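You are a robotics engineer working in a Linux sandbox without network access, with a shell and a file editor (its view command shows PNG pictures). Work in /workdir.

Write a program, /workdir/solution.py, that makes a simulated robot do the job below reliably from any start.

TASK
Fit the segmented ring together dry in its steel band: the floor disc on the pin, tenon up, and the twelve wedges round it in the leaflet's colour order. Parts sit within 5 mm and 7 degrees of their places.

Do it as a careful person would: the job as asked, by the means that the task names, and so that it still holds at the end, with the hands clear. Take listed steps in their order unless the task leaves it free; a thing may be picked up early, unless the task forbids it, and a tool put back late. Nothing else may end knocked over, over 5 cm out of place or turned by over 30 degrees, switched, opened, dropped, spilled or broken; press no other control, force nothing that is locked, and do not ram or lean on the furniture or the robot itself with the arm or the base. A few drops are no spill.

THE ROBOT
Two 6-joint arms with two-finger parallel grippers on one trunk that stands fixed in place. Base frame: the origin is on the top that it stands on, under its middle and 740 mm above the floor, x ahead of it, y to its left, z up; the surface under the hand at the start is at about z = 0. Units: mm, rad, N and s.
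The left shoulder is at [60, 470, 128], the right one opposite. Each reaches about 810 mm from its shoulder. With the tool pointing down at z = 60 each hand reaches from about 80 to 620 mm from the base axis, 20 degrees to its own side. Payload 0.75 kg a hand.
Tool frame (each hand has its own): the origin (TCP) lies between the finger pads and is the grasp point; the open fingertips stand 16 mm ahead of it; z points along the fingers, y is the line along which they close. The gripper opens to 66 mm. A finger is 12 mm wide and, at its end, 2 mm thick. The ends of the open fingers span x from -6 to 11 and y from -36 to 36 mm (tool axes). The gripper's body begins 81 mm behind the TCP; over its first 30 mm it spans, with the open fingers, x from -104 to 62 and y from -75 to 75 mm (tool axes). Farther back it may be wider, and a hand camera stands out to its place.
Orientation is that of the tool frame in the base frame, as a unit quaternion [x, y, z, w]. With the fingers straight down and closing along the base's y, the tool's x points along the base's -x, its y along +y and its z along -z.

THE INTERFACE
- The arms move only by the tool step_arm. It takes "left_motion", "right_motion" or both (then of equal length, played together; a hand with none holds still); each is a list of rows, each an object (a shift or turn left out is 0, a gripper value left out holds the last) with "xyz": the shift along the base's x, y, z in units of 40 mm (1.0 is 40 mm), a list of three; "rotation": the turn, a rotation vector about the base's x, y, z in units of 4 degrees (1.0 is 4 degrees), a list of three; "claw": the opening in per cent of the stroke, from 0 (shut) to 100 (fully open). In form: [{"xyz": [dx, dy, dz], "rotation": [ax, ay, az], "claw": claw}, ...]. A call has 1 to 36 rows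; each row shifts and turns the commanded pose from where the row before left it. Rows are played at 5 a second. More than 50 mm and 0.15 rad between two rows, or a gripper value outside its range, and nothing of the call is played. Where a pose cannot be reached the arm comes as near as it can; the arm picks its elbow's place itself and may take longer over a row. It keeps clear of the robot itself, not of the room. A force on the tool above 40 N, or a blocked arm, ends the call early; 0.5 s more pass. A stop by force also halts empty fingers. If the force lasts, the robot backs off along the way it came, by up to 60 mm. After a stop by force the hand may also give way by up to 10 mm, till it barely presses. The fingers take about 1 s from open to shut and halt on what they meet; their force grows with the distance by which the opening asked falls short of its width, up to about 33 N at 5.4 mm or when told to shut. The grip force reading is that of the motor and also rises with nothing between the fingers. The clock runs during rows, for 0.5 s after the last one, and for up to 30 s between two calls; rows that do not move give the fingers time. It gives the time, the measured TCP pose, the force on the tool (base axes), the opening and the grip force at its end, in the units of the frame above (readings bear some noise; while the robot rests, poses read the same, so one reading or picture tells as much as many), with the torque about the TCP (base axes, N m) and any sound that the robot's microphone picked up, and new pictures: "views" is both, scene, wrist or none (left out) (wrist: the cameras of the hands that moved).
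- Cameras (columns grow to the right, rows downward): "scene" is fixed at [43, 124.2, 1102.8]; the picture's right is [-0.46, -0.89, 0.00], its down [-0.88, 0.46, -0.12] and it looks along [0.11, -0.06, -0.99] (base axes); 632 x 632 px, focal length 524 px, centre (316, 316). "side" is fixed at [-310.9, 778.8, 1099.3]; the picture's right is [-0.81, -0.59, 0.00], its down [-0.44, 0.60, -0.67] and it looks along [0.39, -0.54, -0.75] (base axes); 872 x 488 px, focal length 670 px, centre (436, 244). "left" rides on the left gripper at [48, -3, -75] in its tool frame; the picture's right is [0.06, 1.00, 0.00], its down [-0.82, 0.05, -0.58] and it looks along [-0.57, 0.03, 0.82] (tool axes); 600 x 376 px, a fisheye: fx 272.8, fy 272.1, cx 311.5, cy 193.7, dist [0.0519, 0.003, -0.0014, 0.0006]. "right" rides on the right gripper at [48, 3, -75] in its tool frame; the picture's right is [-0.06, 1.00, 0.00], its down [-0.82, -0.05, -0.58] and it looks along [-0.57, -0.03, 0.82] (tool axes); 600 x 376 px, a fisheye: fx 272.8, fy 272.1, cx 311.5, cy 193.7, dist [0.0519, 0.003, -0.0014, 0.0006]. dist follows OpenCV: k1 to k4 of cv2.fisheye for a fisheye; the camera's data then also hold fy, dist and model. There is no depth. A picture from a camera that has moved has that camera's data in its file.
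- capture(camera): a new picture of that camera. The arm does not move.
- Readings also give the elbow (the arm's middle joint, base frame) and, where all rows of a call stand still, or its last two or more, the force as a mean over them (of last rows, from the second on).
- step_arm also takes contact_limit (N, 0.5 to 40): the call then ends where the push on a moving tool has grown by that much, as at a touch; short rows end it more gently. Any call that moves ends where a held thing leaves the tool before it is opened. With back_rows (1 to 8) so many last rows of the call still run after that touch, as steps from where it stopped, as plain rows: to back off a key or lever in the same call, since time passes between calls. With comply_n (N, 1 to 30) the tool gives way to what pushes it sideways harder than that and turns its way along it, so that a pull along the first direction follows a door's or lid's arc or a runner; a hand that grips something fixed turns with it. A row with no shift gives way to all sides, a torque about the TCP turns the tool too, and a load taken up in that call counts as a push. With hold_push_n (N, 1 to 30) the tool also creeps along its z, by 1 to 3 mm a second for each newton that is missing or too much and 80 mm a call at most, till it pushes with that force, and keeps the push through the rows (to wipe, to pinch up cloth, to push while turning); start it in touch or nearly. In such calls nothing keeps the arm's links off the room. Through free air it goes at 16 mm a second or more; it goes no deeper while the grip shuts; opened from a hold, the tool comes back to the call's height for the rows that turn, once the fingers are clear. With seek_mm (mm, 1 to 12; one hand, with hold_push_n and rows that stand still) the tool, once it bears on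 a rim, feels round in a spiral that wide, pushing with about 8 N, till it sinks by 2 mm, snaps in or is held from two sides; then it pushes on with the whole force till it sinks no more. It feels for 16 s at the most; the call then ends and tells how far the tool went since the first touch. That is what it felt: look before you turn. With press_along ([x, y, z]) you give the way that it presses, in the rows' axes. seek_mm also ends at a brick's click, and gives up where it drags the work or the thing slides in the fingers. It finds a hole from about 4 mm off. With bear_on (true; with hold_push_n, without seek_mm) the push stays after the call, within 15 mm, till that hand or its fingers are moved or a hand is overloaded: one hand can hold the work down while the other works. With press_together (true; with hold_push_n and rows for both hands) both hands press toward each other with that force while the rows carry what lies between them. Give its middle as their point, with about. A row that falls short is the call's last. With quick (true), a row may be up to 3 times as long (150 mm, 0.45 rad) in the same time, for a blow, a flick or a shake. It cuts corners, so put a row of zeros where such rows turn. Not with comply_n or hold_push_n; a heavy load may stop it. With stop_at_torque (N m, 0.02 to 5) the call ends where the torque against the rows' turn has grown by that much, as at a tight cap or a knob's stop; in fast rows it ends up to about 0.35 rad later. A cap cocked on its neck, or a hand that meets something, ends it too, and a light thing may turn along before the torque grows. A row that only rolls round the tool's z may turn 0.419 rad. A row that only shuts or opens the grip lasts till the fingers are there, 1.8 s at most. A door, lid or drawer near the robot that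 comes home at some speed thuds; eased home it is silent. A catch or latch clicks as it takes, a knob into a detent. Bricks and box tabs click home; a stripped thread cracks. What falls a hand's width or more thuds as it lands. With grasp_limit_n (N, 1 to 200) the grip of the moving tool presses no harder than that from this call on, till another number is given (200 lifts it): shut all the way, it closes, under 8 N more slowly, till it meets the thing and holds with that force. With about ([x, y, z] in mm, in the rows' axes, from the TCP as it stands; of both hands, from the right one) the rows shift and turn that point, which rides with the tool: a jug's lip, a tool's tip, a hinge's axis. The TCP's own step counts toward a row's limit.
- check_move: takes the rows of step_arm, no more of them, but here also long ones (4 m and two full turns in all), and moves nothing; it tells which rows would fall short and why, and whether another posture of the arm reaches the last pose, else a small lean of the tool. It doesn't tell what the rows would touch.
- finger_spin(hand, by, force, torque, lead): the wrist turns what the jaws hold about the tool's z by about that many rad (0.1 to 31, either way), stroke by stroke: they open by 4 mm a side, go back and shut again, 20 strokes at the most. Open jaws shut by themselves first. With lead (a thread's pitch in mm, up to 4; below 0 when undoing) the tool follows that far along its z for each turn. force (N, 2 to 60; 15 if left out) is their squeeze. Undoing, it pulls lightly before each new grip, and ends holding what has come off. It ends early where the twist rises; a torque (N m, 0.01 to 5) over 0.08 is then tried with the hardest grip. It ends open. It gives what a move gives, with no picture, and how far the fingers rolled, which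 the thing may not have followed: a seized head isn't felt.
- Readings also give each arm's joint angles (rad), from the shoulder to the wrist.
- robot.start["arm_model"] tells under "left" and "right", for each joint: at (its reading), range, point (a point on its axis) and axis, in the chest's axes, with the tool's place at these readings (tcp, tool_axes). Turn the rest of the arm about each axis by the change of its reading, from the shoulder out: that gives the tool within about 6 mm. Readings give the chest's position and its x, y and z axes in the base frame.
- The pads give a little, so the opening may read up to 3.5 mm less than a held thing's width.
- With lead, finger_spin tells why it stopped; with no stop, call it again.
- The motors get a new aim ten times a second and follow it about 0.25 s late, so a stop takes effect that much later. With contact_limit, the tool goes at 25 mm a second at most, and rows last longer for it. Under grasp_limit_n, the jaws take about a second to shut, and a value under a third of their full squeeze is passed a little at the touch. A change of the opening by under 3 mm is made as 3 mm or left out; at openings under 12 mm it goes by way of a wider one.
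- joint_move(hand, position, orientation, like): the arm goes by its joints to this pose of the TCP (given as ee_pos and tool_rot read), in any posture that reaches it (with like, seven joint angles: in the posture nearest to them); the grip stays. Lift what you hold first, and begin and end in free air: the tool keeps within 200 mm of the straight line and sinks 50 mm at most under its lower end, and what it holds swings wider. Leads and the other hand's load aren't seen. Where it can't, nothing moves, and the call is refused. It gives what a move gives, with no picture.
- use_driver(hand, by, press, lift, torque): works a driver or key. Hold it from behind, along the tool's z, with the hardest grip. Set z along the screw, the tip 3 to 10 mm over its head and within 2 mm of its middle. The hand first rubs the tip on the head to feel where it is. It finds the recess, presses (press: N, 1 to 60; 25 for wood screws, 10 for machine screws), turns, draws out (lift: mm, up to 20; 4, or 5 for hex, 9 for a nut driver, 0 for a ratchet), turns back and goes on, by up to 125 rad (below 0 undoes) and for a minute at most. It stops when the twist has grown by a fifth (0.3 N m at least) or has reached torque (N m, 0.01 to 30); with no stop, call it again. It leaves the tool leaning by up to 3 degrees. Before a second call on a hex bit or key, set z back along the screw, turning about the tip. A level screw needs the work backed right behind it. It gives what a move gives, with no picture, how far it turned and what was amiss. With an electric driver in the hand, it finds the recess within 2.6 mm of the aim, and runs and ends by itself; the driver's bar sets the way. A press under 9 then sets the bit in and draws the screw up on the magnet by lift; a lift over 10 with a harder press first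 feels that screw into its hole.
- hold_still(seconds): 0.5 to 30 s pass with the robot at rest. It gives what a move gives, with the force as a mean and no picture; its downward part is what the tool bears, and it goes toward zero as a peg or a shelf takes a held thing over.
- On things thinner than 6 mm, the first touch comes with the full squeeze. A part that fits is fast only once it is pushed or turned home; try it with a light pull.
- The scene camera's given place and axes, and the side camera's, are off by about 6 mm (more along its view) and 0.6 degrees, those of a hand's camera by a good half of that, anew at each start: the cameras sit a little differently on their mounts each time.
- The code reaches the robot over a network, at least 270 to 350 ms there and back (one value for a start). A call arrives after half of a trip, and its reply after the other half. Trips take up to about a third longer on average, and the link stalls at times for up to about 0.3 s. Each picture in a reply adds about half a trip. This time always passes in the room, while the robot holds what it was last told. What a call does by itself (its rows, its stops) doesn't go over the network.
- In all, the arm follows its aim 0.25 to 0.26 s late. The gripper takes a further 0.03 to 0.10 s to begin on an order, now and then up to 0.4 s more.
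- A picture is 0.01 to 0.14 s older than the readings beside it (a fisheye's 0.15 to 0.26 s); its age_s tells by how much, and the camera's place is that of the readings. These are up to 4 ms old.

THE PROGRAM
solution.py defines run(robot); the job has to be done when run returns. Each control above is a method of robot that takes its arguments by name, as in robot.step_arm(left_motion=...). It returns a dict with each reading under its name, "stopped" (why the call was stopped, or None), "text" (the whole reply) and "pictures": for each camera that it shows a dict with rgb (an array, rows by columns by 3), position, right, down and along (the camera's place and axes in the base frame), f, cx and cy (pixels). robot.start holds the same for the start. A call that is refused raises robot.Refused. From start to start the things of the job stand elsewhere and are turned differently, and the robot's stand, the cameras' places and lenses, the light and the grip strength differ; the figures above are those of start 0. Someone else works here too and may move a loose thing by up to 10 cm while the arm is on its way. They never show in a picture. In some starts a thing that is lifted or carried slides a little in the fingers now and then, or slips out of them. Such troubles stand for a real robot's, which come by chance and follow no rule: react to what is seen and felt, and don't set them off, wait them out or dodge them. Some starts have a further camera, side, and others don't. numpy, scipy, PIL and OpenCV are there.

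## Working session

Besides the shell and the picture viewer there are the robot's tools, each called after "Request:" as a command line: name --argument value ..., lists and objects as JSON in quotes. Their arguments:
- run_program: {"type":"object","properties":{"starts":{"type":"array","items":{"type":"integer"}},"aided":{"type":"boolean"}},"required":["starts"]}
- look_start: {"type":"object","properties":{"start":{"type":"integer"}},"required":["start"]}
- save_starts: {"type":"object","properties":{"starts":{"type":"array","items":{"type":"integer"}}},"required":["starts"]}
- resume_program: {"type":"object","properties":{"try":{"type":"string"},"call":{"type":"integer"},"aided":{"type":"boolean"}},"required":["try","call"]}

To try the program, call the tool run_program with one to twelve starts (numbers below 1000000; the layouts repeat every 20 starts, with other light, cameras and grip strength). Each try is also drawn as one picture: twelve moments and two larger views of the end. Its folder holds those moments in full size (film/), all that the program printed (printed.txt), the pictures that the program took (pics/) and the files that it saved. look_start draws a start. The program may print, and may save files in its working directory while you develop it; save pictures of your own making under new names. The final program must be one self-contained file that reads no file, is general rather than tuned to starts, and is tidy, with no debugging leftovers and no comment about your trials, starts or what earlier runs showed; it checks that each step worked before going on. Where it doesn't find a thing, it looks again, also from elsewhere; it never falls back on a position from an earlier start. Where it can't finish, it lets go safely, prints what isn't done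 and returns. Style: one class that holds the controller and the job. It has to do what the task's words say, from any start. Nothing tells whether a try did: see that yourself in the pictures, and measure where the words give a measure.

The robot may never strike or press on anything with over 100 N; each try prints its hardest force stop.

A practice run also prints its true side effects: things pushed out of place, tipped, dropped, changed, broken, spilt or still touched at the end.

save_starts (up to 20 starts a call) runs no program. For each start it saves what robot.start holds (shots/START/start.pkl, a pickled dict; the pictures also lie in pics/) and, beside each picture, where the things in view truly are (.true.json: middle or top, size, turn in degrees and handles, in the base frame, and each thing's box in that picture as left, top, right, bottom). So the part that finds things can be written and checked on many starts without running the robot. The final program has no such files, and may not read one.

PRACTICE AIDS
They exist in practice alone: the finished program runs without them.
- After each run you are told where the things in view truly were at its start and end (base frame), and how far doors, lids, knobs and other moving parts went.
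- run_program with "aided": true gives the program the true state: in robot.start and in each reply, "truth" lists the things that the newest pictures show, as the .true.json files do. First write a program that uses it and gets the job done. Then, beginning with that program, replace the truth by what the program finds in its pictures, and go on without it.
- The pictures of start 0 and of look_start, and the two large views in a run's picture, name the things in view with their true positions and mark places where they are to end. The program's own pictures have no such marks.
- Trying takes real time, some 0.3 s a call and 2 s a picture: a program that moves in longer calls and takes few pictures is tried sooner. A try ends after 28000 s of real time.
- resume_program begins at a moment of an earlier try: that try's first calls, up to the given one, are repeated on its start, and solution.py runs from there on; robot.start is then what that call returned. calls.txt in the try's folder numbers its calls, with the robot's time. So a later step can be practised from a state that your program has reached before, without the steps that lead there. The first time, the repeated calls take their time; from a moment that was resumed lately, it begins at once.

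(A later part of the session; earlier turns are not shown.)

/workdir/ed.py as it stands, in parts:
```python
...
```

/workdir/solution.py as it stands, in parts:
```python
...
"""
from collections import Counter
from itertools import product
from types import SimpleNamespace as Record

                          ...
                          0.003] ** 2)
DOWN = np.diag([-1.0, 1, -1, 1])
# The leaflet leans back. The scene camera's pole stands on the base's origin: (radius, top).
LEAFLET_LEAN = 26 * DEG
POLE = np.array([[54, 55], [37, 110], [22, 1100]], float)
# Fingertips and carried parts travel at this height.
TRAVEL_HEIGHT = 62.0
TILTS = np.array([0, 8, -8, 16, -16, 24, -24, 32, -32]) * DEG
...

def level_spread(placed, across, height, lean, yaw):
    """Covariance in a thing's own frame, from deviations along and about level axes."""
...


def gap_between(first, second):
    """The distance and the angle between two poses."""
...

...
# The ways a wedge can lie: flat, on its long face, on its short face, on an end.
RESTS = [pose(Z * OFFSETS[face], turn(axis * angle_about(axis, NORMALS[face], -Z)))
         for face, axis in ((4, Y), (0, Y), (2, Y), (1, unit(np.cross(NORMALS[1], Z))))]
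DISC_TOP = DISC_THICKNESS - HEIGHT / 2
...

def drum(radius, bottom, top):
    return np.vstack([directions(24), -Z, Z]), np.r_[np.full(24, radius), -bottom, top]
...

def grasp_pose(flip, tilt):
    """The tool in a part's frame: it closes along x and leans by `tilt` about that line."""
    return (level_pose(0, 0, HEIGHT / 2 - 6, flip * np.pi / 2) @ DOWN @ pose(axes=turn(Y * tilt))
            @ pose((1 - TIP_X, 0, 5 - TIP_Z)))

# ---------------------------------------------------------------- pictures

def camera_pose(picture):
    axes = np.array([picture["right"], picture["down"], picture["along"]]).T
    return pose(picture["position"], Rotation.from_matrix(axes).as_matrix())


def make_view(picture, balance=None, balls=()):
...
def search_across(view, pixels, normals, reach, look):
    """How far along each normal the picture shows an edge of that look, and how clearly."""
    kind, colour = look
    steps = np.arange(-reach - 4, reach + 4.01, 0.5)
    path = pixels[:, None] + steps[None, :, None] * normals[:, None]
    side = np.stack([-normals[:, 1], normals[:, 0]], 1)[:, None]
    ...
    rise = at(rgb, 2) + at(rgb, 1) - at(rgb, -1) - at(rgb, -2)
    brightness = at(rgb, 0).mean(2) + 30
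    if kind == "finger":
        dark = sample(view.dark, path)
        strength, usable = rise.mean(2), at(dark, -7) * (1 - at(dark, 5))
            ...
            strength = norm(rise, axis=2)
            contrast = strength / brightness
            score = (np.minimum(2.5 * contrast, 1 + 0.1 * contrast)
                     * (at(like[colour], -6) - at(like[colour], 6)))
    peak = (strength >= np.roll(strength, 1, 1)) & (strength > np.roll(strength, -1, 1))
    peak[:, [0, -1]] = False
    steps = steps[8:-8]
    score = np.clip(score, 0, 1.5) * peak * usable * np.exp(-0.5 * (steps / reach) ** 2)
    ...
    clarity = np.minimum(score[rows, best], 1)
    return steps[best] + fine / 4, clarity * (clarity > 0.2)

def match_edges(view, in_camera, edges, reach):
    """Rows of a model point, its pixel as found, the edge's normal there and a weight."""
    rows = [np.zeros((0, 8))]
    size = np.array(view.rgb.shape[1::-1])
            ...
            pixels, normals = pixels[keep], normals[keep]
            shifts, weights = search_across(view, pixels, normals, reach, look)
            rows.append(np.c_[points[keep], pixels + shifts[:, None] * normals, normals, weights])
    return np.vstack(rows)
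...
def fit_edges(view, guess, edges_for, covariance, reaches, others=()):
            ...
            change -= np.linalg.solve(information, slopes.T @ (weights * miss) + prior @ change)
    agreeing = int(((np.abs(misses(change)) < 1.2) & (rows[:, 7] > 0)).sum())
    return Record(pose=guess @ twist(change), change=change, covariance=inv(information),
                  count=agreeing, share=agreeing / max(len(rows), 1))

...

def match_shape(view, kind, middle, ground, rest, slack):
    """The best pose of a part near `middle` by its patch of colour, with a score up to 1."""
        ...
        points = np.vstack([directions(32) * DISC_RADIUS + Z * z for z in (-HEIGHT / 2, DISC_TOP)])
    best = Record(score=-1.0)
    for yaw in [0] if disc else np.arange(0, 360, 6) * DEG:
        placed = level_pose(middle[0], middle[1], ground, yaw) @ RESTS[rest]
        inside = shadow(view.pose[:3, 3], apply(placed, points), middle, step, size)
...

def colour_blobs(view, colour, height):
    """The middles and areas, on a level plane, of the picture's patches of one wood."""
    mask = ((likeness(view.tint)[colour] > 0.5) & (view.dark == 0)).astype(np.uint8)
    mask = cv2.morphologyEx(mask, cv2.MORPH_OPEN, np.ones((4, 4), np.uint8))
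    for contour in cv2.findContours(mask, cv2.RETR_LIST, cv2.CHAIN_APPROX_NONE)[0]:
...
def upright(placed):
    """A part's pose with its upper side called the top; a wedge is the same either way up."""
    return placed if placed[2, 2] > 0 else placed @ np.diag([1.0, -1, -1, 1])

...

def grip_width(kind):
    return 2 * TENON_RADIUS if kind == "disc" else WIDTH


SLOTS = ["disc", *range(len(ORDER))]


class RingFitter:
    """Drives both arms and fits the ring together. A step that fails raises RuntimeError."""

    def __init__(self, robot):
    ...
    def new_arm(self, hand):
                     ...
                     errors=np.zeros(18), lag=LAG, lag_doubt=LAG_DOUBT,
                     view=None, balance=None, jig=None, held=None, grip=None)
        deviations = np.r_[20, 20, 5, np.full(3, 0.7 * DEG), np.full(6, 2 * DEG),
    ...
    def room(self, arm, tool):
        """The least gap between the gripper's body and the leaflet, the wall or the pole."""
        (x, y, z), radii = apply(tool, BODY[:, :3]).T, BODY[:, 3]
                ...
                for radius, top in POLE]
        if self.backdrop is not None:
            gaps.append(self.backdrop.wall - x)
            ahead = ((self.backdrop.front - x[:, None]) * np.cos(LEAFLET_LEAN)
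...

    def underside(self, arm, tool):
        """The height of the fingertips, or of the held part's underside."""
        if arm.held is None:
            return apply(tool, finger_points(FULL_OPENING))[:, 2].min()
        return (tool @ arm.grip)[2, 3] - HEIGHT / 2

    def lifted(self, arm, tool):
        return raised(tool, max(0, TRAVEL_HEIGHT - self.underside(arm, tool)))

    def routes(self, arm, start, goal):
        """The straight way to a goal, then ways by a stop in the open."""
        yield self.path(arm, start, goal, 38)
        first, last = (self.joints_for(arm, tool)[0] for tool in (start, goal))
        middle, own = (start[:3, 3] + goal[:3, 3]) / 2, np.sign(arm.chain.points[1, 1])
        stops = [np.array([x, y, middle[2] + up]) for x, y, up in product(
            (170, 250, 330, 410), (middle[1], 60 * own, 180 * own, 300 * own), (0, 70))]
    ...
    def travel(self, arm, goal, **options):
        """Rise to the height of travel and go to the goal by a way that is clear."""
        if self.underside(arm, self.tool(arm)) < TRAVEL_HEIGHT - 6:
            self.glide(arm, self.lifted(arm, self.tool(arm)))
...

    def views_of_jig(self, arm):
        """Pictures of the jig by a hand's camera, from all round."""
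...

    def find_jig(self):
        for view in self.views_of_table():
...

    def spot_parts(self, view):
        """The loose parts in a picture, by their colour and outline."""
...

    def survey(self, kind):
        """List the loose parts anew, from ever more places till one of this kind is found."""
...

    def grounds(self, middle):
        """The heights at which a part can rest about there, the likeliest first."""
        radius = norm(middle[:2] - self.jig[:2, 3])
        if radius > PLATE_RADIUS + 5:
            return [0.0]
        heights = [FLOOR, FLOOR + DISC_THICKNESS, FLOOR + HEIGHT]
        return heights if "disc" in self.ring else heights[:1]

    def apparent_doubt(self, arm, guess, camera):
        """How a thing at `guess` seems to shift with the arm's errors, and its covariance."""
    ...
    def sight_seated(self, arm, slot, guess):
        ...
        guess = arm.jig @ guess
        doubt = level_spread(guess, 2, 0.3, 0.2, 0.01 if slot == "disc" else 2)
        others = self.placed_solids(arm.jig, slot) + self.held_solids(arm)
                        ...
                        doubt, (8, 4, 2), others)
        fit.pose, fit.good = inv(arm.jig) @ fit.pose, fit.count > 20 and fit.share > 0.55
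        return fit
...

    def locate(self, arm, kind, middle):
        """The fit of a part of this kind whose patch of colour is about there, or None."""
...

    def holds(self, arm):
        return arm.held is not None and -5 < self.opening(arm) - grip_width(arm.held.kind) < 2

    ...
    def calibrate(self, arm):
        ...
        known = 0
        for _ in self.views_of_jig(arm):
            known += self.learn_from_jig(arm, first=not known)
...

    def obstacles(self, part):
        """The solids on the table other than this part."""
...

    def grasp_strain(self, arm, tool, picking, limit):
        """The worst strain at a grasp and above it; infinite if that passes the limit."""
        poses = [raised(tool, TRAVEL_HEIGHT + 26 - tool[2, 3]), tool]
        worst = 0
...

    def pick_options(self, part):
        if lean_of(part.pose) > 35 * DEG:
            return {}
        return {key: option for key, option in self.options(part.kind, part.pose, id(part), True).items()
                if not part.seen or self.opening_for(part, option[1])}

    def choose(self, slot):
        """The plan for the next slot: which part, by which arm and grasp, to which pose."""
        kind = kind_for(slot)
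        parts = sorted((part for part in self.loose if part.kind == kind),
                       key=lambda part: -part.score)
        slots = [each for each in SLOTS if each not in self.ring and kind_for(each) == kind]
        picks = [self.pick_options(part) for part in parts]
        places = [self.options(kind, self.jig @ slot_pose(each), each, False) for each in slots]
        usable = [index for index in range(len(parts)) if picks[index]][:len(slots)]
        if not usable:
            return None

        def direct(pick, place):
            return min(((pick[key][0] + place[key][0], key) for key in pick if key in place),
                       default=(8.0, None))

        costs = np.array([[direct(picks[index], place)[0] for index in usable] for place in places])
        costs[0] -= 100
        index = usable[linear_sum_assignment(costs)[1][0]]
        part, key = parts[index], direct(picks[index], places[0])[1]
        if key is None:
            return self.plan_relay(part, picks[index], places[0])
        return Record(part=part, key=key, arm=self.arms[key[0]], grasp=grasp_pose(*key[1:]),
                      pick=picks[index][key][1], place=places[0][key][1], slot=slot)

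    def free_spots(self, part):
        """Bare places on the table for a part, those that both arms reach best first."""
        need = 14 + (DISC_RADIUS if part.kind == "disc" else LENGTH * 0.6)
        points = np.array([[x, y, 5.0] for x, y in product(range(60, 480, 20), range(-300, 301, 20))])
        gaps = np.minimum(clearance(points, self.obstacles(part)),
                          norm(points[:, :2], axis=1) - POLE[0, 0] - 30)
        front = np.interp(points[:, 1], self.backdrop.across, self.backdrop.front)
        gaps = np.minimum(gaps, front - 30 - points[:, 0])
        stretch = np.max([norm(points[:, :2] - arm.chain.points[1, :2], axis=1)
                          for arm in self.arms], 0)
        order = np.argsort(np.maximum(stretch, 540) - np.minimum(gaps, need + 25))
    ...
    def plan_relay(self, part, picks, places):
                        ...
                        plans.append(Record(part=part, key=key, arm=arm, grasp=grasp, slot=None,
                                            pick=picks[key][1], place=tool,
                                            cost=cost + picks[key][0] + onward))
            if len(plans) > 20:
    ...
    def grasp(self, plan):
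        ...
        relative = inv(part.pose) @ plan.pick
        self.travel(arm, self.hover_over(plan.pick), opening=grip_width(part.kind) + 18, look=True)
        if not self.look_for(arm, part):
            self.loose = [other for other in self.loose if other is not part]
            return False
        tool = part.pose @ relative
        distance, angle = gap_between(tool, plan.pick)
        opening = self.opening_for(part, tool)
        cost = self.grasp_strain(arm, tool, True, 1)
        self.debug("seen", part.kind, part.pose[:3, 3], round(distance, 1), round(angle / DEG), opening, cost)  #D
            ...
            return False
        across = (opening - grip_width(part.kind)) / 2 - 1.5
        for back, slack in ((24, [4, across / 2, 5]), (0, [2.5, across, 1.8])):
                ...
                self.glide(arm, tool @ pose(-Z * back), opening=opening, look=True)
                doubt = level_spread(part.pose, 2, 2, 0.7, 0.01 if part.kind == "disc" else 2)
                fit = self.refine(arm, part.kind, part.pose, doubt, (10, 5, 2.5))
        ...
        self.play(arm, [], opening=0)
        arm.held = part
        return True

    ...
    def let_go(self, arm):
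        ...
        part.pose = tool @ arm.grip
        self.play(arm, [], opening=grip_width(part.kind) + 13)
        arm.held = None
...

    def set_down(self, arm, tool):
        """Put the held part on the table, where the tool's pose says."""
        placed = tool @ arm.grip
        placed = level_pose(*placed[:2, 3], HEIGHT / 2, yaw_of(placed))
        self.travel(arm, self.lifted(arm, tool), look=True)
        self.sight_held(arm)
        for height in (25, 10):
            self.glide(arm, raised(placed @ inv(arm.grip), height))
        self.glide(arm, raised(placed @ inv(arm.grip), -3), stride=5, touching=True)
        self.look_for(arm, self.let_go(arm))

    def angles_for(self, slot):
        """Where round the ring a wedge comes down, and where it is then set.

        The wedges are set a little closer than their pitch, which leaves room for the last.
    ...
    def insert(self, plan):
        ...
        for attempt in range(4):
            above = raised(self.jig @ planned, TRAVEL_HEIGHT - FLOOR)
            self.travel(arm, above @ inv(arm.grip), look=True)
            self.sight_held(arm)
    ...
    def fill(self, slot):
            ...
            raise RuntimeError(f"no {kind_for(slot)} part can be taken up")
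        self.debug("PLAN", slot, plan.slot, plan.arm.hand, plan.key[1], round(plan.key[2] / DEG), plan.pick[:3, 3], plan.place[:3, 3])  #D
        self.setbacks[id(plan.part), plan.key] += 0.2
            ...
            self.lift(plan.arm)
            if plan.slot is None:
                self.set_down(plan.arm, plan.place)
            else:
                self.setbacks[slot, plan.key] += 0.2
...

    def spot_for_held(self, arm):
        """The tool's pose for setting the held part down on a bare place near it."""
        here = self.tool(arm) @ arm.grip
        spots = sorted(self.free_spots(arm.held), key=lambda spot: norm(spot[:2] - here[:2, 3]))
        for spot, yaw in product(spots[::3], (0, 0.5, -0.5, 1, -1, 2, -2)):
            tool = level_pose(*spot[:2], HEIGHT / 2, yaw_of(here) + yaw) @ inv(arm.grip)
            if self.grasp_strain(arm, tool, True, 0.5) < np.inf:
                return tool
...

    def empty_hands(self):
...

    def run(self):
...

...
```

View /workdir/tmp/a.png

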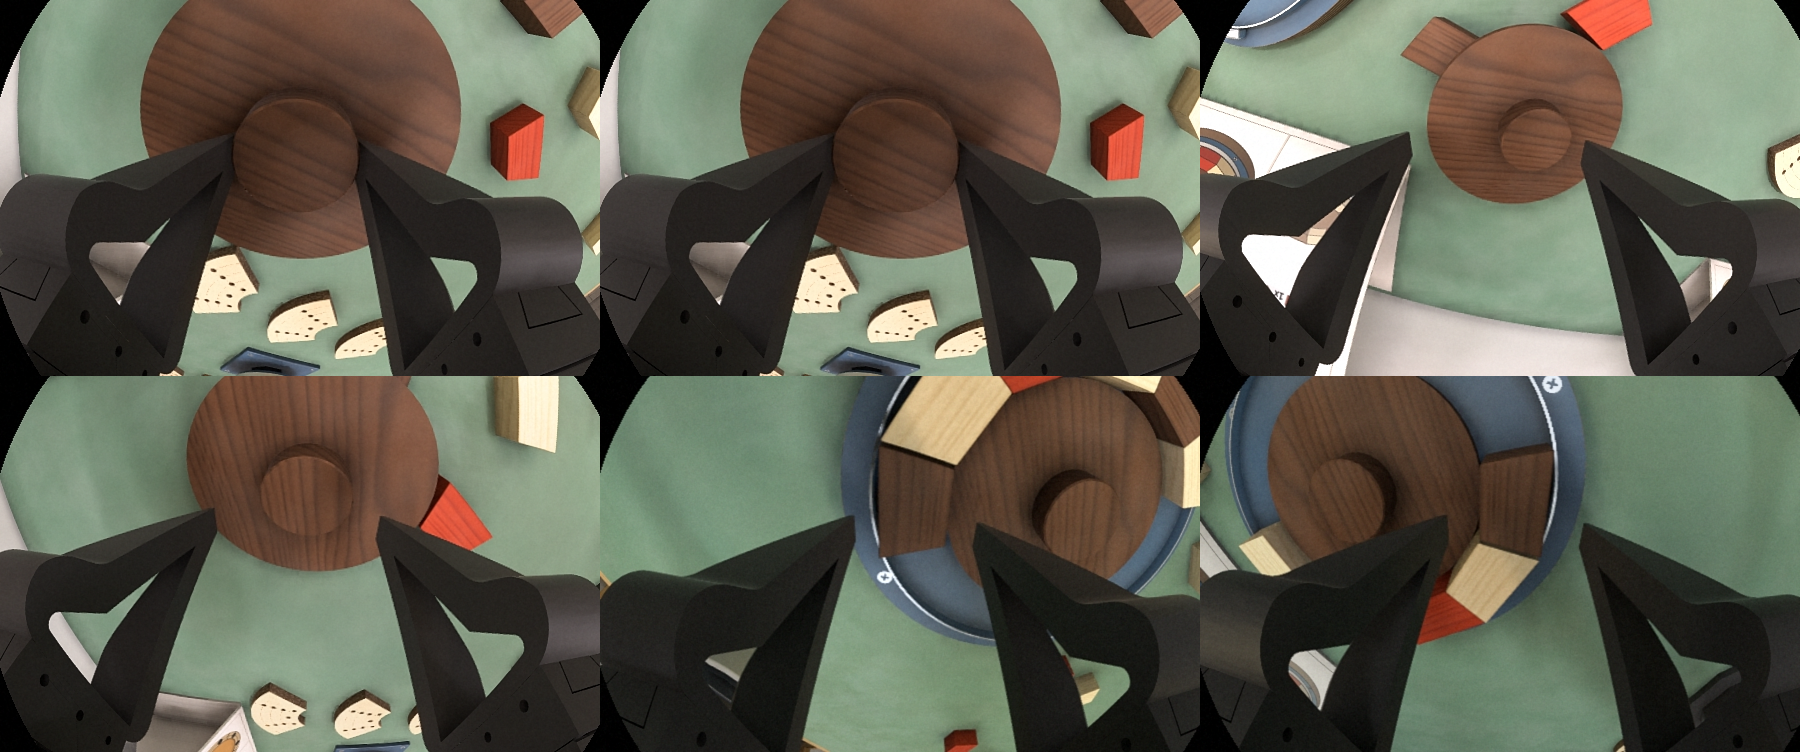

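```bash
cd /workdir && python3 - <<'E'
from ed import *
# ---------------- geometry
sub(G,'''RESTS = [pose(Z * OFFSETS[face], turn(axis * angle_about(axis, NORMALS[face], -Z)))
''','''RESTS = [turn(axis * angle_about(axis, NORMALS[face], -Z))
''')
sub(G,'def drum(','''def hull(kind):
    """The corners of a part's convex hull."""
    if kind != "disc":
        return CORNERS
    circles = ((DISC_RADIUS, -HEIGHT / 2), (DISC_RADIUS, DISC_TOP), (TENON_RADIUS, HEIGHT / 2))
    return np.vstack([directions(32) * radius + Z * height for radius, height in circles])


def resting(kind, axes, ground):
    """The pose, over the origin, in which a part that is turned so touches the ground."""
    return pose(Z * (ground - (hull(kind) @ axes[2]).min()), axes)


def postures(kind, grounds):
    """The ways in which a part may come to lie: on any face, level or propped up."""
    rests, lean = (RESTS[:1], 12 * DEG) if kind == "disc" else (RESTS, 24 * DEG)
    for rest, tip, ground in product(rests, [0 * Z, *directions(8) * lean], grounds):
        yield resting(kind, turn(tip) @ rest, ground)


def drum(''')
between(G,'def grasp_pose',None,'''def grasp_pose(flip, tilt):
    """The tool in a part's frame: it closes along x and leans by `tilt` about that line."""
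    return (level_pose(0, 0, HEIGHT / 2 - 6, flip * np.pi / 2) @ DOWN @ pose(axes=turn(Y * tilt))
            @ pose((1 - TIP_X, 0, 5 - TIP_Z)))


def laying_pose(grip):
    """The tool's lean, about its closing line, that brings the held part nearest to level."""
    top = grip[:3, 2] * -np.sign(grip[2, 2])
    tilt = angle_about(Y, top, -Z) * np.hypot(top[0], top[2])
    return DOWN @ pose(axes=turn(Y * np.clip(tilt, TILTS.min(), TILTS.max())))
''')
# ---------------- vision
sub(V,'''    """How far along each normal the picture shows an edge of that look, and how clearly."""''','''    """How far along each normal the picture shows an edge of that look, and how clearly.

    Also how much a miss should count: an outline against its own colour may well not show.
    """''')
sub(V,'''    brightness = at(rgb, 0).mean(2) + 30
''','''    brightness = at(rgb, 0).mean(2) + 30
    expected = np.ones(len(pixels))
''')
sub(V,'''            contrast = strength / brightness
            score = (np.minimum(2.5 * contrast, 1 + 0.1 * contrast)
                     * (at(like[colour], -6) - at(like[colour], 6)))
''','''            contrast = strength / brightness
            inner, outer = at(like[colour], -6), at(like[colour], 6)
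            score = (np.minimum(2.5 * contrast, 1 + 0.1 * contrast) * (inner - outer)
                     + np.clip(contrast - 0.25, 0, 0.4) * inner * outer)
            expected -= 0.7 * like[colour].min(1)
''')
sub(V,'''    return steps[best] + fine / 4, clarity * (clarity > 0.2)''','''    return steps[best] + fine / 4, clarity * (clarity > 0.2), expected''')
sub(V,'''    """Rows of a model point, its pixel as found, the edge's normal there and a weight."""
    rows = [np.zeros((0, 8))]''','''    """Rows of a model point, its pixel as found, the edge's normal there and two weights."""
    rows = [np.zeros((0, 9))]''')
sub(V,'''            shifts, weights = search_across(view, pixels, normals, reach, look)
            rows.append(np.c_[points[keep], pixels + shifts[:, None] * normals, normals, weights])''','''            shifts, *weights = search_across(view, pixels, normals, reach, look)
            rows.append(np.column_stack(
                [points[keep], pixels + shifts[:, None] * normals, normals, *weights]))''')
sub(V,'''    agreeing = int(((np.abs(misses(change)) < 1.2) & (rows[:, 7] > 0)).sum())
''','''    agree = (np.abs(misses(change)) < 1.2) & (rows[:, 7] > 0)
''')
sub(V,'''count=agreeing, share=agreeing / max(len(rows), 1))''','''count=agree.sum(), share=agree.sum() / max(np.maximum(agree, rows[:, 8]).sum(), 1))''')
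between(V,'def match_shape','    best = Record(score=-1.0)','''def match_shape(view, kind, middle, posture, slack):
    """The best pose of a part near `middle` by its patch of colour, with a score up to 1."""
    disc = kind == "disc"
    step, half = (2.5, 95) if disc else (1.25, 45)
    middle = np.array([middle[0], middle[1], posture[2, 3]])
    plan = plan_view(view, middle, half + step * np.ceil(slack / step), step, middle[2])
    wood = np.where(plan.seen, cover(plan.tint, "walnut" if disc else kind), 0.45)
    size, points = int(round(2 * half / step)) + 1, hull(kind)
''')
sub(V,'''np.arange(0, 360, 6) * DEG:
        placed = level_pose(middle[0], middle[1], ground, yaw) @ RESTS[rest]''','''np.arange(0, 360, 8) * DEG:
        placed = level_pose(middle[0], middle[1], 0, yaw) @ posture''')
between(V,'def colour_blobs','    mask = cv2.morphologyEx','''def colour_blobs(view, colour, height, known):
    """The middles and areas, on a level plane, of the picture's patches of one wood.

    `known` lists (kind, pose) of parts whose patches are to be left out.
    """
    mask = ((likeness(view.tint)[colour] > 0.5) & (view.dark == 0)).astype(np.uint8)
    for kind, placed in known:
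        corners = apply(inv(view.pose) @ placed, hull(kind) + 4 * unit(hull(kind)))
        if kind.replace("disc", "walnut") == colour and corners[:, 2].min() > 0:
            cv2.fillConvexPoly(mask, cv2.convexHull(project(view, corners).astype(np.int32)), 0)
''')
# ---------------- job
sub(J,'''def grip_width(kind):
    return 2 * TENON_RADIUS if kind == "disc" else WIDTH
''','''def grip_width(kind):
    return 2 * TENON_RADIUS if kind == "disc" else WIDTH


def part_spread(kind, placed, across, height, lean, yaw):
    """The covariance of a part's pose; the disc's turn does not show and is held fast."""
    if kind == "disc":
        return spread(across, across, height, lean, lean, 0.01)
    return carried(spread(across, across, height, lean, lean, yaw), pose(axes=placed[:3, :3].T))
''')
between(G,'def level_spread','def gap_between','')
sub(J,'level_spread(guess, 2, 0.3, 0.2, 0.01 if slot == "disc" else 2)','part_spread(kind_for(slot), guess, 2, 0.3, 0.2, 2)')
sub(J,'level_spread(part.pose, 2, 2, 0.7, 0.01 if part.kind == "disc" else 2)','part_spread(part.kind, part.pose, 2, 2, 1.5, 2)')
sub(J,"fit.count > 20 and fit.share > 0.55","fit.count > 20 and fit.share > 0.5")
sub(J,"jig=None, held=None, grip=None)","jig=None, held=None, grip=None, width=None)")
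sub(J,'''        """The least gap between the gripper's body and the leaflet, the wall or the pole."""''','''        """The least gap from the gripper's body to the pole, the table's parts or the backdrop."""''')
sub(J,'''        if self.backdrop is not None:
            gaps.append(self.backdrop.wall - x)''','''        gaps.append(np.where(BODY[:, 2] < -80, z - HEIGHT, np.inf))
        if self.backdrop is not None:
            gaps.append(self.backdrop.wall - x)''')
between(J,'    def underside','    def routes','''    def underside(self, arm, tool):
        """The height of the fingertips, or of the held part's underside."""
        if arm.held is None:
            return apply(tool, finger_points(FULL_OPENING))[:, 2].min()
        return apply(tool @ arm.grip, hull(arm.held.kind))[:, 2].min()

    def travel_height(self):
        tops = [apply(part.pose, hull(part.kind))[:, 2].max() for part in self.loose
                if all(part is not arm.held for arm in self.arms)]
        return max([FLOOR + HEIGHT, *tops]) + HEADROOM

    def lifted(self, arm, tool):
        return raised(tool, max(0, self.travel_height() - self.underside(arm, tool)))

''')
sub(J,"< TRAVEL_HEIGHT - 6:","< self.travel_height() - 6:")
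sub(G,'''# Fingertips and carried parts travel at this height.
TRAVEL_HEIGHT = 62.0''','''# Fingertips and carried parts travel so far above everything else.
HEADROOM = 18.0''')
between(J,'    def views_of_jig','    def find_jig','''    def views_round(self, arm, middle):
        """Pictures of a place by a hand's camera, from all round."""
        self.call_on(arm)
        toward = (arm.chain.points[1] - middle) * [1, 1, 0]
        for yaw, tilt, height in ((0, 0, 150), (1.2, 10, 100), (2.4, -10, 120), (0.6, -20, 90),
                                  (-1.2, 15, 110), (-2.4, 0, 90), (-0.5, 0, 100)):
            for distance in range(0, 200, 20):
                place = middle + distance * unit(toward) + Z * height
                goal = (level_pose(*place, np.arctan2(-toward[1], -toward[0]) + yaw) @ DOWN
                        @ pose(axes=turn(Y * tilt * DEG)) @ pose(-25 * X))
                if self.strain(arm, goal) < 0.4:
                    self.travel(arm, goal, opening=FULL_OPENING, look=True)
                    yield arm.view
                    break

''')
sub(J,'self.views_of_jig(arm)','self.views_round(arm, self.jig[:3, 3])',2)
between(J,'    def spot_parts','    def survey','''    def placed_parts(self):
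        return [(part.kind, self.jig @ part.pose) for part in self.ring.values()]

    def spot_parts(self, view):
        """The loose parts in a picture, by their colour and outline."""
        for colour in WOODS:
            for middle, area in colour_blobs(view, colour, HEIGHT / 2, self.placed_parts()):
                kind = "disc" if colour == "walnut" and area > 6000 else colour
                if area > 22000 or not self.in_work_area(middle):
                    continue
                flat = resting(kind, RESTS[0], self.grounds(middle)[0])
                match = match_shape(view, kind, middle, flat, 15)
                if match.score > 0.4 and match.bare > 0.3 and match.seen > 0.5:
                    yield Record(kind=kind, pose=match.pose, score=match.score, seen=False)

''')
between(J,'    def grounds','    def apparent_doubt','''    def grounds(self, middle):
        """The heights at which a part can rest about there, the likeliest first."""
        radius = norm(middle[:2] - self.jig[:2, 3])
        if radius > PLATE_RADIUS + 5:
            return [0.0, HEIGHT]
        return [FLOOR, FLOOR + DISC_THICKNESS, FLOOR + HEIGHT] + [0.0] * bool(radius > RING_RADIUS)

''')
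between(J,'    def locate','    def holds','''    def fit_lying(self, arm, kind, guess, doubt, reaches):
        """The fit of a loose part. Its merit is low if it is unclear, or sunk in something."""
        fit = self.refine(arm, kind, guess, part_spread(kind, guess, *doubt), reaches)
        corners = apply(fit.pose, 0.8 * hull(kind))
        sunk = clearance(np.vstack([corners, corners.mean(0)]), self.fixed_solids()).min() < -1
        fit.merit = fit.share * min(1, fit.count / 40) * (not sunk)
        return fit

    def locate(self, arm, kind, middle, any_way):
        """The fit of a part about there, lying flat or else in any way; None if there is none."""
        grounds = self.grounds(middle)
        match = match_shape(arm.view, kind, middle, resting(kind, RESTS[0], grounds[0]), 15)
        best = self.fit_lying(arm, kind, match.pose, (5, 3, 1, 8), (10, 6, 3, 2))
        self.debug(" locate", kind, round(match.score, 2), best.count, round(best.merit, 2), best.pose[:3, 3])  #D
        if best.merit < 0.75 and any_way:
            matches = sorted((match_shape(arm.view, kind, middle, posture, 25)
                              for posture in postures(kind, grounds)), key=lambda m: -m.score)
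            for match in matches[:24]:
                fit = self.fit_lying(arm, kind, match.pose, (6, 8, 10, 10), (14, 9, 6, 4, 3, 2))
                fit.merit -= 0.1
                best = max(best, fit, key=lambda each: each.merit)
            self.debug(" askew", round(matches[0].score, 2), best.count, round(best.merit, 2), best.pose[:3, 3], round(lean_of(best.pose) / DEG))  #D
        return best if best.merit > (0.55 if any_way else 0.75) else None

    def look_for(self, arm, part):
        """Find a loose part again in the hand's picture, where it was or nearby."""
        place, disc = part.pose[:2, 3], part.kind == "disc"
        known = [(other.kind, other.pose) for other in self.loose if other is not part]
        blobs = colour_blobs(arm.view, "walnut" if disc else part.kind, part.pose[2, 3],
                             known + self.placed_parts())
        middles = sorted((middle for middle, area in blobs if (area > 4000) == disc
                          and norm(middle - place) < 160 and self.in_work_area(middle)),
                         key=lambda middle: norm(middle - place))
        for middle in [*middles[:3], place]:
            fit = self.locate(arm, part.kind, middle, any_way=True)
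            if fit is not None:
                part.pose, part.seen, part.score = upright(fit.pose), True, 1.0
                return True
        return False

    def look_beside(self, arm, part):
        """Measure the parts that lie so near this one that the fingers may meet them."""
        for other in self.loose:
            if not other.seen and norm((other.pose - part.pose)[:2, 3]) < 70:
                fit = self.locate(arm, other.kind, other.pose[:2, 3], any_way=False)
                if fit is not None and norm((fit.pose - part.pose)[:3, 3]) > 15:
                    other.pose, other.seen = upright(fit.pose), True

''')
sub(J,"return arm.held is not None and -5 < self.opening(arm) - grip_width(arm.held.kind) < 2","return arm.held is not None and self.opening(arm) > HEIGHT / 2")
between(J,'    def obstacles','    def grasp_strain','''    def fixed_solids(self):
        return [(Z[None], np.zeros(1)), *solids("jig", self.jig), *self.placed_solids(self.jig)]

    def obstacles(self, part):
        """The table and the solids on it, other than this part."""
        return self.fixed_solids() + [piece for other in self.loose if other is not part
                                      for piece in solids(other.kind, other.pose)]

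    def opening_for(self, part, tool, width):
        """The widest useful opening with which the fingers clear everything else, or None."""
        pieces = self.obstacles(part)
        for spare in (16, 11, 7):
            opening = min(width + spare, FULL_OPENING)
            if clearance(apply(tool, finger_points(opening)), pieces).min() > spare / 5:
                return opening
        return None

    def hover_over(self, tool):
        """The pose, back along the fingers, from which the camera sees what lies at `tool`."""
        rise = self.travel_height() + 4 - apply(tool, finger_points(FULL_OPENING))[:, 2].min()
        return tool @ pose(Z * max(rise, 35) / tool[2, 2])

''')
sub(J,"poses = [raised(tool, TRAVEL_HEIGHT + 26 - tool[2, 3]), tool]","poses = [raised(tool, max(25, FLOOR + 2 * HEIGHT + HEADROOM - tool[2, 3])), tool]")
between(J,'    def pick_options','    def free_spots','''    def pick_options(self, part):
        if lean_of(part.pose) > 30 * DEG:
            return {}
        options = self.options(part.kind, part.pose, id(part), True)
        return {key: (cost, tool) for key, (cost, tool) in options.items()
                if not part.seen or self.opening_for(part, tool, grip_width(part.kind))}

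    def choose(self, slot):
        """The plan for the next slot: which part, by which arm and grasp, to which pose."""
        kind = kind_for(slot)
        parts = sorted((part for part in self.loose if part.kind == kind),
                       key=lambda part: -part.score)
        parts = [part for part in parts if part.pose[2, 3] > HEIGHT / 2 + 5] or parts
        slots = [each for each in SLOTS if each not in self.ring and kind_for(each) == kind]
        picks = [self.pick_options(part) for part in parts]
        places = [self.options(kind, self.jig @ slot_pose(each), each, False) for each in slots]
        usable = [index for index in range(len(parts)) if picks[index]][:len(slots)]
        if not usable:
            return next(filter(None, map(self.plan_righting, parts)), None)

        def direct(pick, place):
            return min(((pick[key][0] + place[key][0], key) for key in pick if key in place),
                       default=(8.0, None))

        costs = np.array([[direct(picks[index], place)[0] for index in usable] for place in places])
        costs[0] -= 100
        index = usable[linear_sum_assignment(costs)[1][0]]
        part, key = parts[index], direct(picks[index], places[0])[1]
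        if key is None:
            return self.plan_relay(part, picks[index], places[0])
        return Record(part=part, key=key, arm=self.arms[key[0]], grasp=grasp_pose(*key[1:]),
                      width=grip_width(kind), pick=picks[index][key][1],
                      place=places[0][key][1], slot=slot)

    def plan_righting(self, part):
        """A plan to take a wedge by any two opposite faces and lay it down flat in the open."""
        plans = []
        faces = enumerate((WIDTH, LENGTH, HEIGHT) if part.kind != "disc" else ())
        for (axis, width), index, flip, tilt in product(faces, range(2), (1, -1), TILTS):
            arm, key, closing = self.arms[index], (index, flip, tilt, axis), part.pose[:3, axis]
            if abs(closing[2]) > 0.65:
                continue
            up = unit(Z - closing * closing[2])
            pick = (pose(part.pose[:3, 3], np.column_stack([closing, np.cross(up, closing), up]))
                    @ grasp_pose(flip, tilt))
            cost = self.grasp_strain(arm, pick, True, 0.85) + self.setbacks[id(part), key]
            if cost < np.inf and self.opening_for(part, pick, width):
                grip = inv(pick) @ part.pose
                cost += 3 * max(lean_of(laying_pose(grip) @ grip), 0.4) + abs(tilt) + abs(closing[2])
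                plans.append(Record(part=part, key=key, arm=arm, grasp=inv(grip), width=width,
                                    pick=pick, place=None, slot=None, cost=cost))
        return min(plans, key=lambda plan: plan.cost, default=None)

''')
sub(J,"points = np.array([[x, y, 5.0] for x, y in product(range(60, 480, 20), range(-300, 301, 20))])\n        gaps = np.minimum(clearance(points, self.obstacles(part)),","points = np.array(list(product(range(60, 480, 20), range(-400, 401, 20), [10.0])))\n        gaps = np.minimum(clearance(points, self.obstacles(part)[1:]),")
sub(J,'''        front = np.interp(points[:, 1], self.backdrop.across, self.backdrop.front)
        gaps = np.minimum(gaps, front - 30 - points[:, 0])
''','''        front = np.interp(points[:, 1], self.backdrop.across, self.backdrop.front)
        gaps = np.min([gaps, front - 30 - points[:, 0],
                       NEIGHBOURS - np.abs(points[:, 1] - self.jig[1, 3])], 0)
''')
sub(G,'# The leaflet leans back.','''# Other work lies on the table from so far to either side of the jig on.
NEIGHBOURS = 430.0
# The leaflet leans back.''')
sub(J,'''                                            pick=picks[key][1], place=tool,
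''','''                                            width=grip_width(part.kind), pick=picks[key][1],
                                            place=tool,
''')
sub(J,'''        self.travel(arm, self.hover_over(plan.pick), opening=grip_width(part.kind) + 18, look=True)
        if not self.look_for(arm, part):
            self.loose = [other for other in self.loose if other is not part]
            return False
        tool = part.pose @ relative
        distance, angle = gap_between(tool, plan.pick)
        opening = self.opening_for(part, tool)
''','''        self.travel(arm, self.hover_over(plan.pick), look=True,
                    opening=min(plan.width + 18, FULL_OPENING))
        if not self.look_for(arm, part):
            self.search(arm, part)
            return False
        self.look_beside(arm, part)
        tool = min((part.pose @ same @ relative for same in (np.eye(4), OVERTURNED)),
                   key=lambda tool: gap_between(tool, plan.pick)[1])
        relative = inv(part.pose) @ tool
        distance, angle = gap_between(tool, plan.pick)
        opening = self.opening_for(part, tool, plan.width)
''')
sub(J,"placed @ np.diag([1.0, -1, -1, 1])","placed @ OVERTURNED")
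sub(G,"DOWN = np.diag([-1.0, 1, -1, 1])","DOWN, OVERTURNED = np.diag([-1.0, 1, -1, 1]), np.diag([1.0, -1, -1, 1])")
sub(J,"across = (opening - grip_width(part.kind)) / 2 - 1.5","across = (opening - plan.width) / 2 - 1.5")
sub(J,"        arm.held = part\n        return True","        arm.held, arm.width = part, plan.width\n        return True")
sub(J,"self.play(arm, [], opening=grip_width(part.kind) + 13)","self.play(arm, [], opening=min(arm.width + 13, FULL_OPENING))")
between(J,'    def set_down','    def angles_for','''    def set_down(self, arm, tool):
        """Put the held part on the table, under that pose of the tool."""
        self.travel(arm, self.lifted(arm, tool), look=True)
        if self.holds(arm):
            with suppress(RuntimeError):
                self.sight_held(arm)
        tool = raised(tool, -self.underside(arm, tool))
        self.glide(arm, raised(tool, 12))
        self.glide(arm, raised(tool, -1), stride=4, touching=True)
        part = self.let_go(arm)
        if not self.look_for(arm, part):
            self.search(arm, part)

''')
sub(G,'from collections import Counter\n','from collections import Counter\nfrom contextlib import suppress\n')
sub(J,"above = raised(self.jig @ planned, TRAVEL_HEIGHT - FLOOR)\n            self.travel(arm, above @ inv(arm.grip), look=True)","self.travel(arm, self.lifted(arm, self.jig @ planned @ inv(arm.grip)), look=True)")
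sub(J,'''            if plan.slot is None:
                self.set_down(plan.arm, plan.place)
''','''            if plan.place is None:
                self.set_down(plan.arm, self.spot_for_held(plan.arm))
            elif plan.slot is None:
                self.set_down(plan.arm, plan.place)
''')
sub(J,'plan.pick[:3, 3], plan.place[:3, 3])  #D','plan.key[3:], plan.pick[:3, 3], plan.place is not None and plan.place[:3, 3])  #D')
between(J,'    def spot_for_held','    def run(self)','''    def spot_for_held(self, arm):
        """The tool's pose for setting the held part down on a bare place near it."""
        here, lean = self.tool(arm), laying_pose(arm.grip)
        offset = inv(pose((lean @ arm.grip)[:3, 3])) @ lean
        spots = sorted(self.free_spots(arm.held), key=lambda spot: norm(spot[:2] - here[:2, 3]))
        for spot, yaw in product(spots[::3], (0, 0.6, -0.6, 1.2, -1.2, 2, -2, 3)):
            tool = level_pose(*spot[:2], 0, yaw_of(here @ DOWN) + yaw) @ offset
            tool = raised(tool, -self.underside(arm, tool))
            if self.grasp_strain(arm, tool, True, 0.5) < np.inf:
                return tool
        raise RuntimeError("there is no place to set the part down")

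    def search(self, arm, part):
        """Look from all round for a part that is not where it should be, or else forget it."""
        views = self.views_round(arm, part.pose[:3, 3] * [1, 1, 0] + 25 * Z)
        if not any(self.look_for(arm, part) for _ in islice(views, 4)):
            self.loose = [other for other in self.loose if other is not part]

    def empty_hands(self):
        """After a failed step: set down what is held, and look for what was lost."""
        for arm in self.arms:
            part = arm.held
            if self.holds(arm):
                self.set_down(arm, self.spot_for_held(arm))
            elif part is not None:
                part.pose, part.seen, arm.held = self.tool(arm) @ arm.grip, False, None
                part.pose[2, 3] = self.grounds(part.pose[:2, 3])[0] + HEIGHT / 2
                self.glide(arm, raised(self.tool(arm), 30))
                for other in self.loose:
                    other.seen = False
                self.search(arm, part)

''')
sub(G,'from itertools import product','from itertools import islice, product')
sub(J,'if troubles > 6 or self.advance():','if troubles > 20 or self.advance():')
sub(J,'for _ in range(50):','for _ in range(70):')
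E
cat > src/z_debug.py <<'E'


DROP = 0.0


class Logged:
    def __init__(self, robot):
        self.robot, self.start, self.Refused, self.log, self.n = robot, robot.start, robot.Refused, [], 0
        self.rng = np.random.default_rng(int(abs(robot.start['left_ee_pos'][0] * 10 + robot.start['right_ee_pos'][1] * 1000)))
        self.part, self.due, self.drops, self.job = None, None, 0, None
    def real(self, name, **kw):
        r = getattr(self.robot, name)(**kw)
        self.n += 1
        self.log.append((name, kw, {k: ({c: {a: b for a, b in p.items() if a != 'rgb'} for c, p in v.items()} if k == 'pictures' else v) for k, v in r.items()}))
        return r
    def step_arm(self, **kw):
        key = [k for k in kw if k.endswith('_motion')][0]
        arm = [a for a in self.job.arms if a.hand == key[:-7]][0]
        caller = [f.name for f in __import__('traceback').extract_stack()]
        if DROP and arm.held is not None and 'insert' in caller and 'travel' in caller and self.drops < 7 and self.rng.random() < DROP and len(kw[key]) > 8:
            self.drops += 1
            n = len(kw[key]); cut = int(max(n - 3 - self.rng.exponential(2.5), 2))
            rows = [dict(r) for r in kw[key][:cut + 2]]
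            rows[cut - 1]['claw'] = 100
            self.real('step_arm', **{key: rows + [{}] * 3})
            r = dict(self.real('step_arm', **{key: [{'xyz': [0, 0, 0.3]}] * 2 + [{'claw': 0}] + [{}] * 5}))
            r['stopped'] = 'test drop'
            return r
        return self.real('step_arm', **kw)
    def __getattr__(self, name):
        return lambda **kw: self.real(name, **kw)


def run(robot):
    import pickle, traceback, time, copy
    np.set_printoptions(precision=1, suppress=True, linewidth=200, legacy='1.25')
    logged = Logged(robot)
    lines, states = [], {}
    def debug(self, *a):
        lines.append(' '.join(map(str, (logged.n, *a))))
    RingFitter.debug = debug
    look_for = RingFitter.look_for
    def logged_look_for(self, arm, part):
        states[logged.n] = copy.deepcopy((arm.hand, arm.view.pose, arm.balance, arm.jig, self.jig, vars(self.backdrop), [vars(p) for p in self.loose], {k: vars(p) for k, p in self.ring.items()}, vars(part), [p is part for p in self.loose]))
        return look_for(self, arm, part)
    RingFitter.look_for = logged_look_for
    job = logged.job = RingFitter(logged)
    try:
        job.run()
    except Exception:
        lines.append(traceback.format_exc()); print(traceback.format_exc()[-600:])
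    print('placed', len(job.ring), 'drops', logged.drops, 'cpu', round(time.process_time()))
    open('debug.txt', 'w').write('\n'.join(lines) + '\n')
    pickle.dump(({k: v for k, v in robot.start.items()}, logged.log, states), open('log.pkl', 'wb'))
E
cat > build.py <<'E'
import sys
text=''.join(open(f'src/{n}.py').read() for n in ('a_geo','b_vis','c_job'))
if 'final' in sys.argv:
    text=''.join(l for l in text.splitlines(True) if not l.rstrip().endswith('#D'))+'\n\ndef run(robot):\n    RingFitter(robot).run()\n'
else:
    text+=open('src/z_debug.py').read()
    if 'drop' in sys.argv: text=text.replace('DROP = 0.0','DROP = 0.5').replace('print(f"Setback: {trouble}")','"test drop" in str(trouble) or print(f"Setback: {trouble}")')
open('solution.py','w').write(text); compile(text,'solution.py','exec'); print(len(text.splitlines()),'lines')
E
python3 build.py drop && python3 -c "import solution"; grep -n "TRAVEL_HEIGHT\|level_spread" solution.py; cat t_plan.py | head -40
```

```text
1721 lines
import pickle,json,time,sys
import numpy as np
import solution as S
from solution import *
np.set_printoptions(precision=0,suppress=True,linewidth=200,legacy='1.25')
plates=pickle.load(open('tmp/plates.pkl','rb'))
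RingFitter.debug=lambda s,*a:None
class Rb: pass
for i in map(int,sys.argv[1:]):
    s=pickle.load(open(f'shots/{i}/start.pkl','rb')); rb=Rb(); rb.start=s; t0=time.time()
    J=RingFitter(rb); J.jig=level_pose(*plates[i][0],0)
    T={}
    for cam in ('scene','side','left','right'):
        for t in json.load(open(f'shots/{i}/pics/000_{cam}.true.json'))['things']: T[(t['name'],*t['centre'])]=t
    for t in T.values():
        if 'wedge' in t['name'] or 'floor disc' in t['name']:
            J.loose.append(Record(kind='disc' if 'disc' in t['name'] else t['name'].split()[0],pose=level_pose(*t['centre'],(t['yaw']+90)*DEG),score=1,seen=True))
    lf=min((t for t in T.values() if t['name']=='leaflet'),key=lambda t:abs(t['centre'][1]-J.jig[1,3]),default=dict(centre=[600,0],yaw=-90))
    ac=np.arange(-700,701,5.); sl=-np.tan((lf['yaw']+90)*DEG); f0=lf['centre'][0]-96; dy=ac-lf['centre'][1]
    J.backdrop=Record(across=ac,front=np.minimum(f0+sl*dy+np.maximum(abs(dy)-210,0)*3.2,f0+200),wall=f0+200)
    out=[]; n=len(J.loose)
    def fake(arm,poses,**k):
        arm.angles=J.joints_for(arm,poses[-1])[0]; fake.rows+=len(poses)
    fake.rows=0; J.play=fake
    for _ in range(30):
        empty=[x for x in SLOTS if x not in J.ring]
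        if not empty: break
        p=J.choose(empty[0])
        if p is None:
            k=kind_for(empty[0]); out.append(f'NONE{empty[0]}:{[(q.pose[:2,3],len(J.pick_options(q))) for q in J.loose if q.kind==k]},{len(J.options(k,J.jig@slot_pose(empty[0]),0,False))}'); J.ring[empty[0]]=Record(kind=k,pose=slot_pose(empty[0])); continue
        try:
            J.call_on(p.arm); J.travel(p.arm,J.hover_over(p.pick)); J.glide(p.arm,p.pick); p.arm.held=p.part; p.arm.grip=inv(p.grasp)
            J.travel(p.arm,J.lifted(p.arm,p.place))
        except RuntimeError as e: out.append('NOWAY')
        p.arm.held=None
        out.append(f"{p.arm.hand[0]}{round(p.key[2]/DEG) or ''}"+('*' if gap_between(p.part.pose@p.grasp,p.pick)[1]>.05 and p.part.kind!='disc' else '')+(f'>{p.place[:2,3]}' if p.slot is None else ''))
        if p.slot is None: p.part.pose=p.place@inv(p.grasp)
        else:
            J.loose=[q for q in J.loose if q is not p.part]; p.part.pose=slot_pose(p.slot); J.ring[p.slot]=p.part
    print(i,n,J.jig[:2,3],' '.join(out),fake.rows,round(time.time()-t0),flush=True)
```

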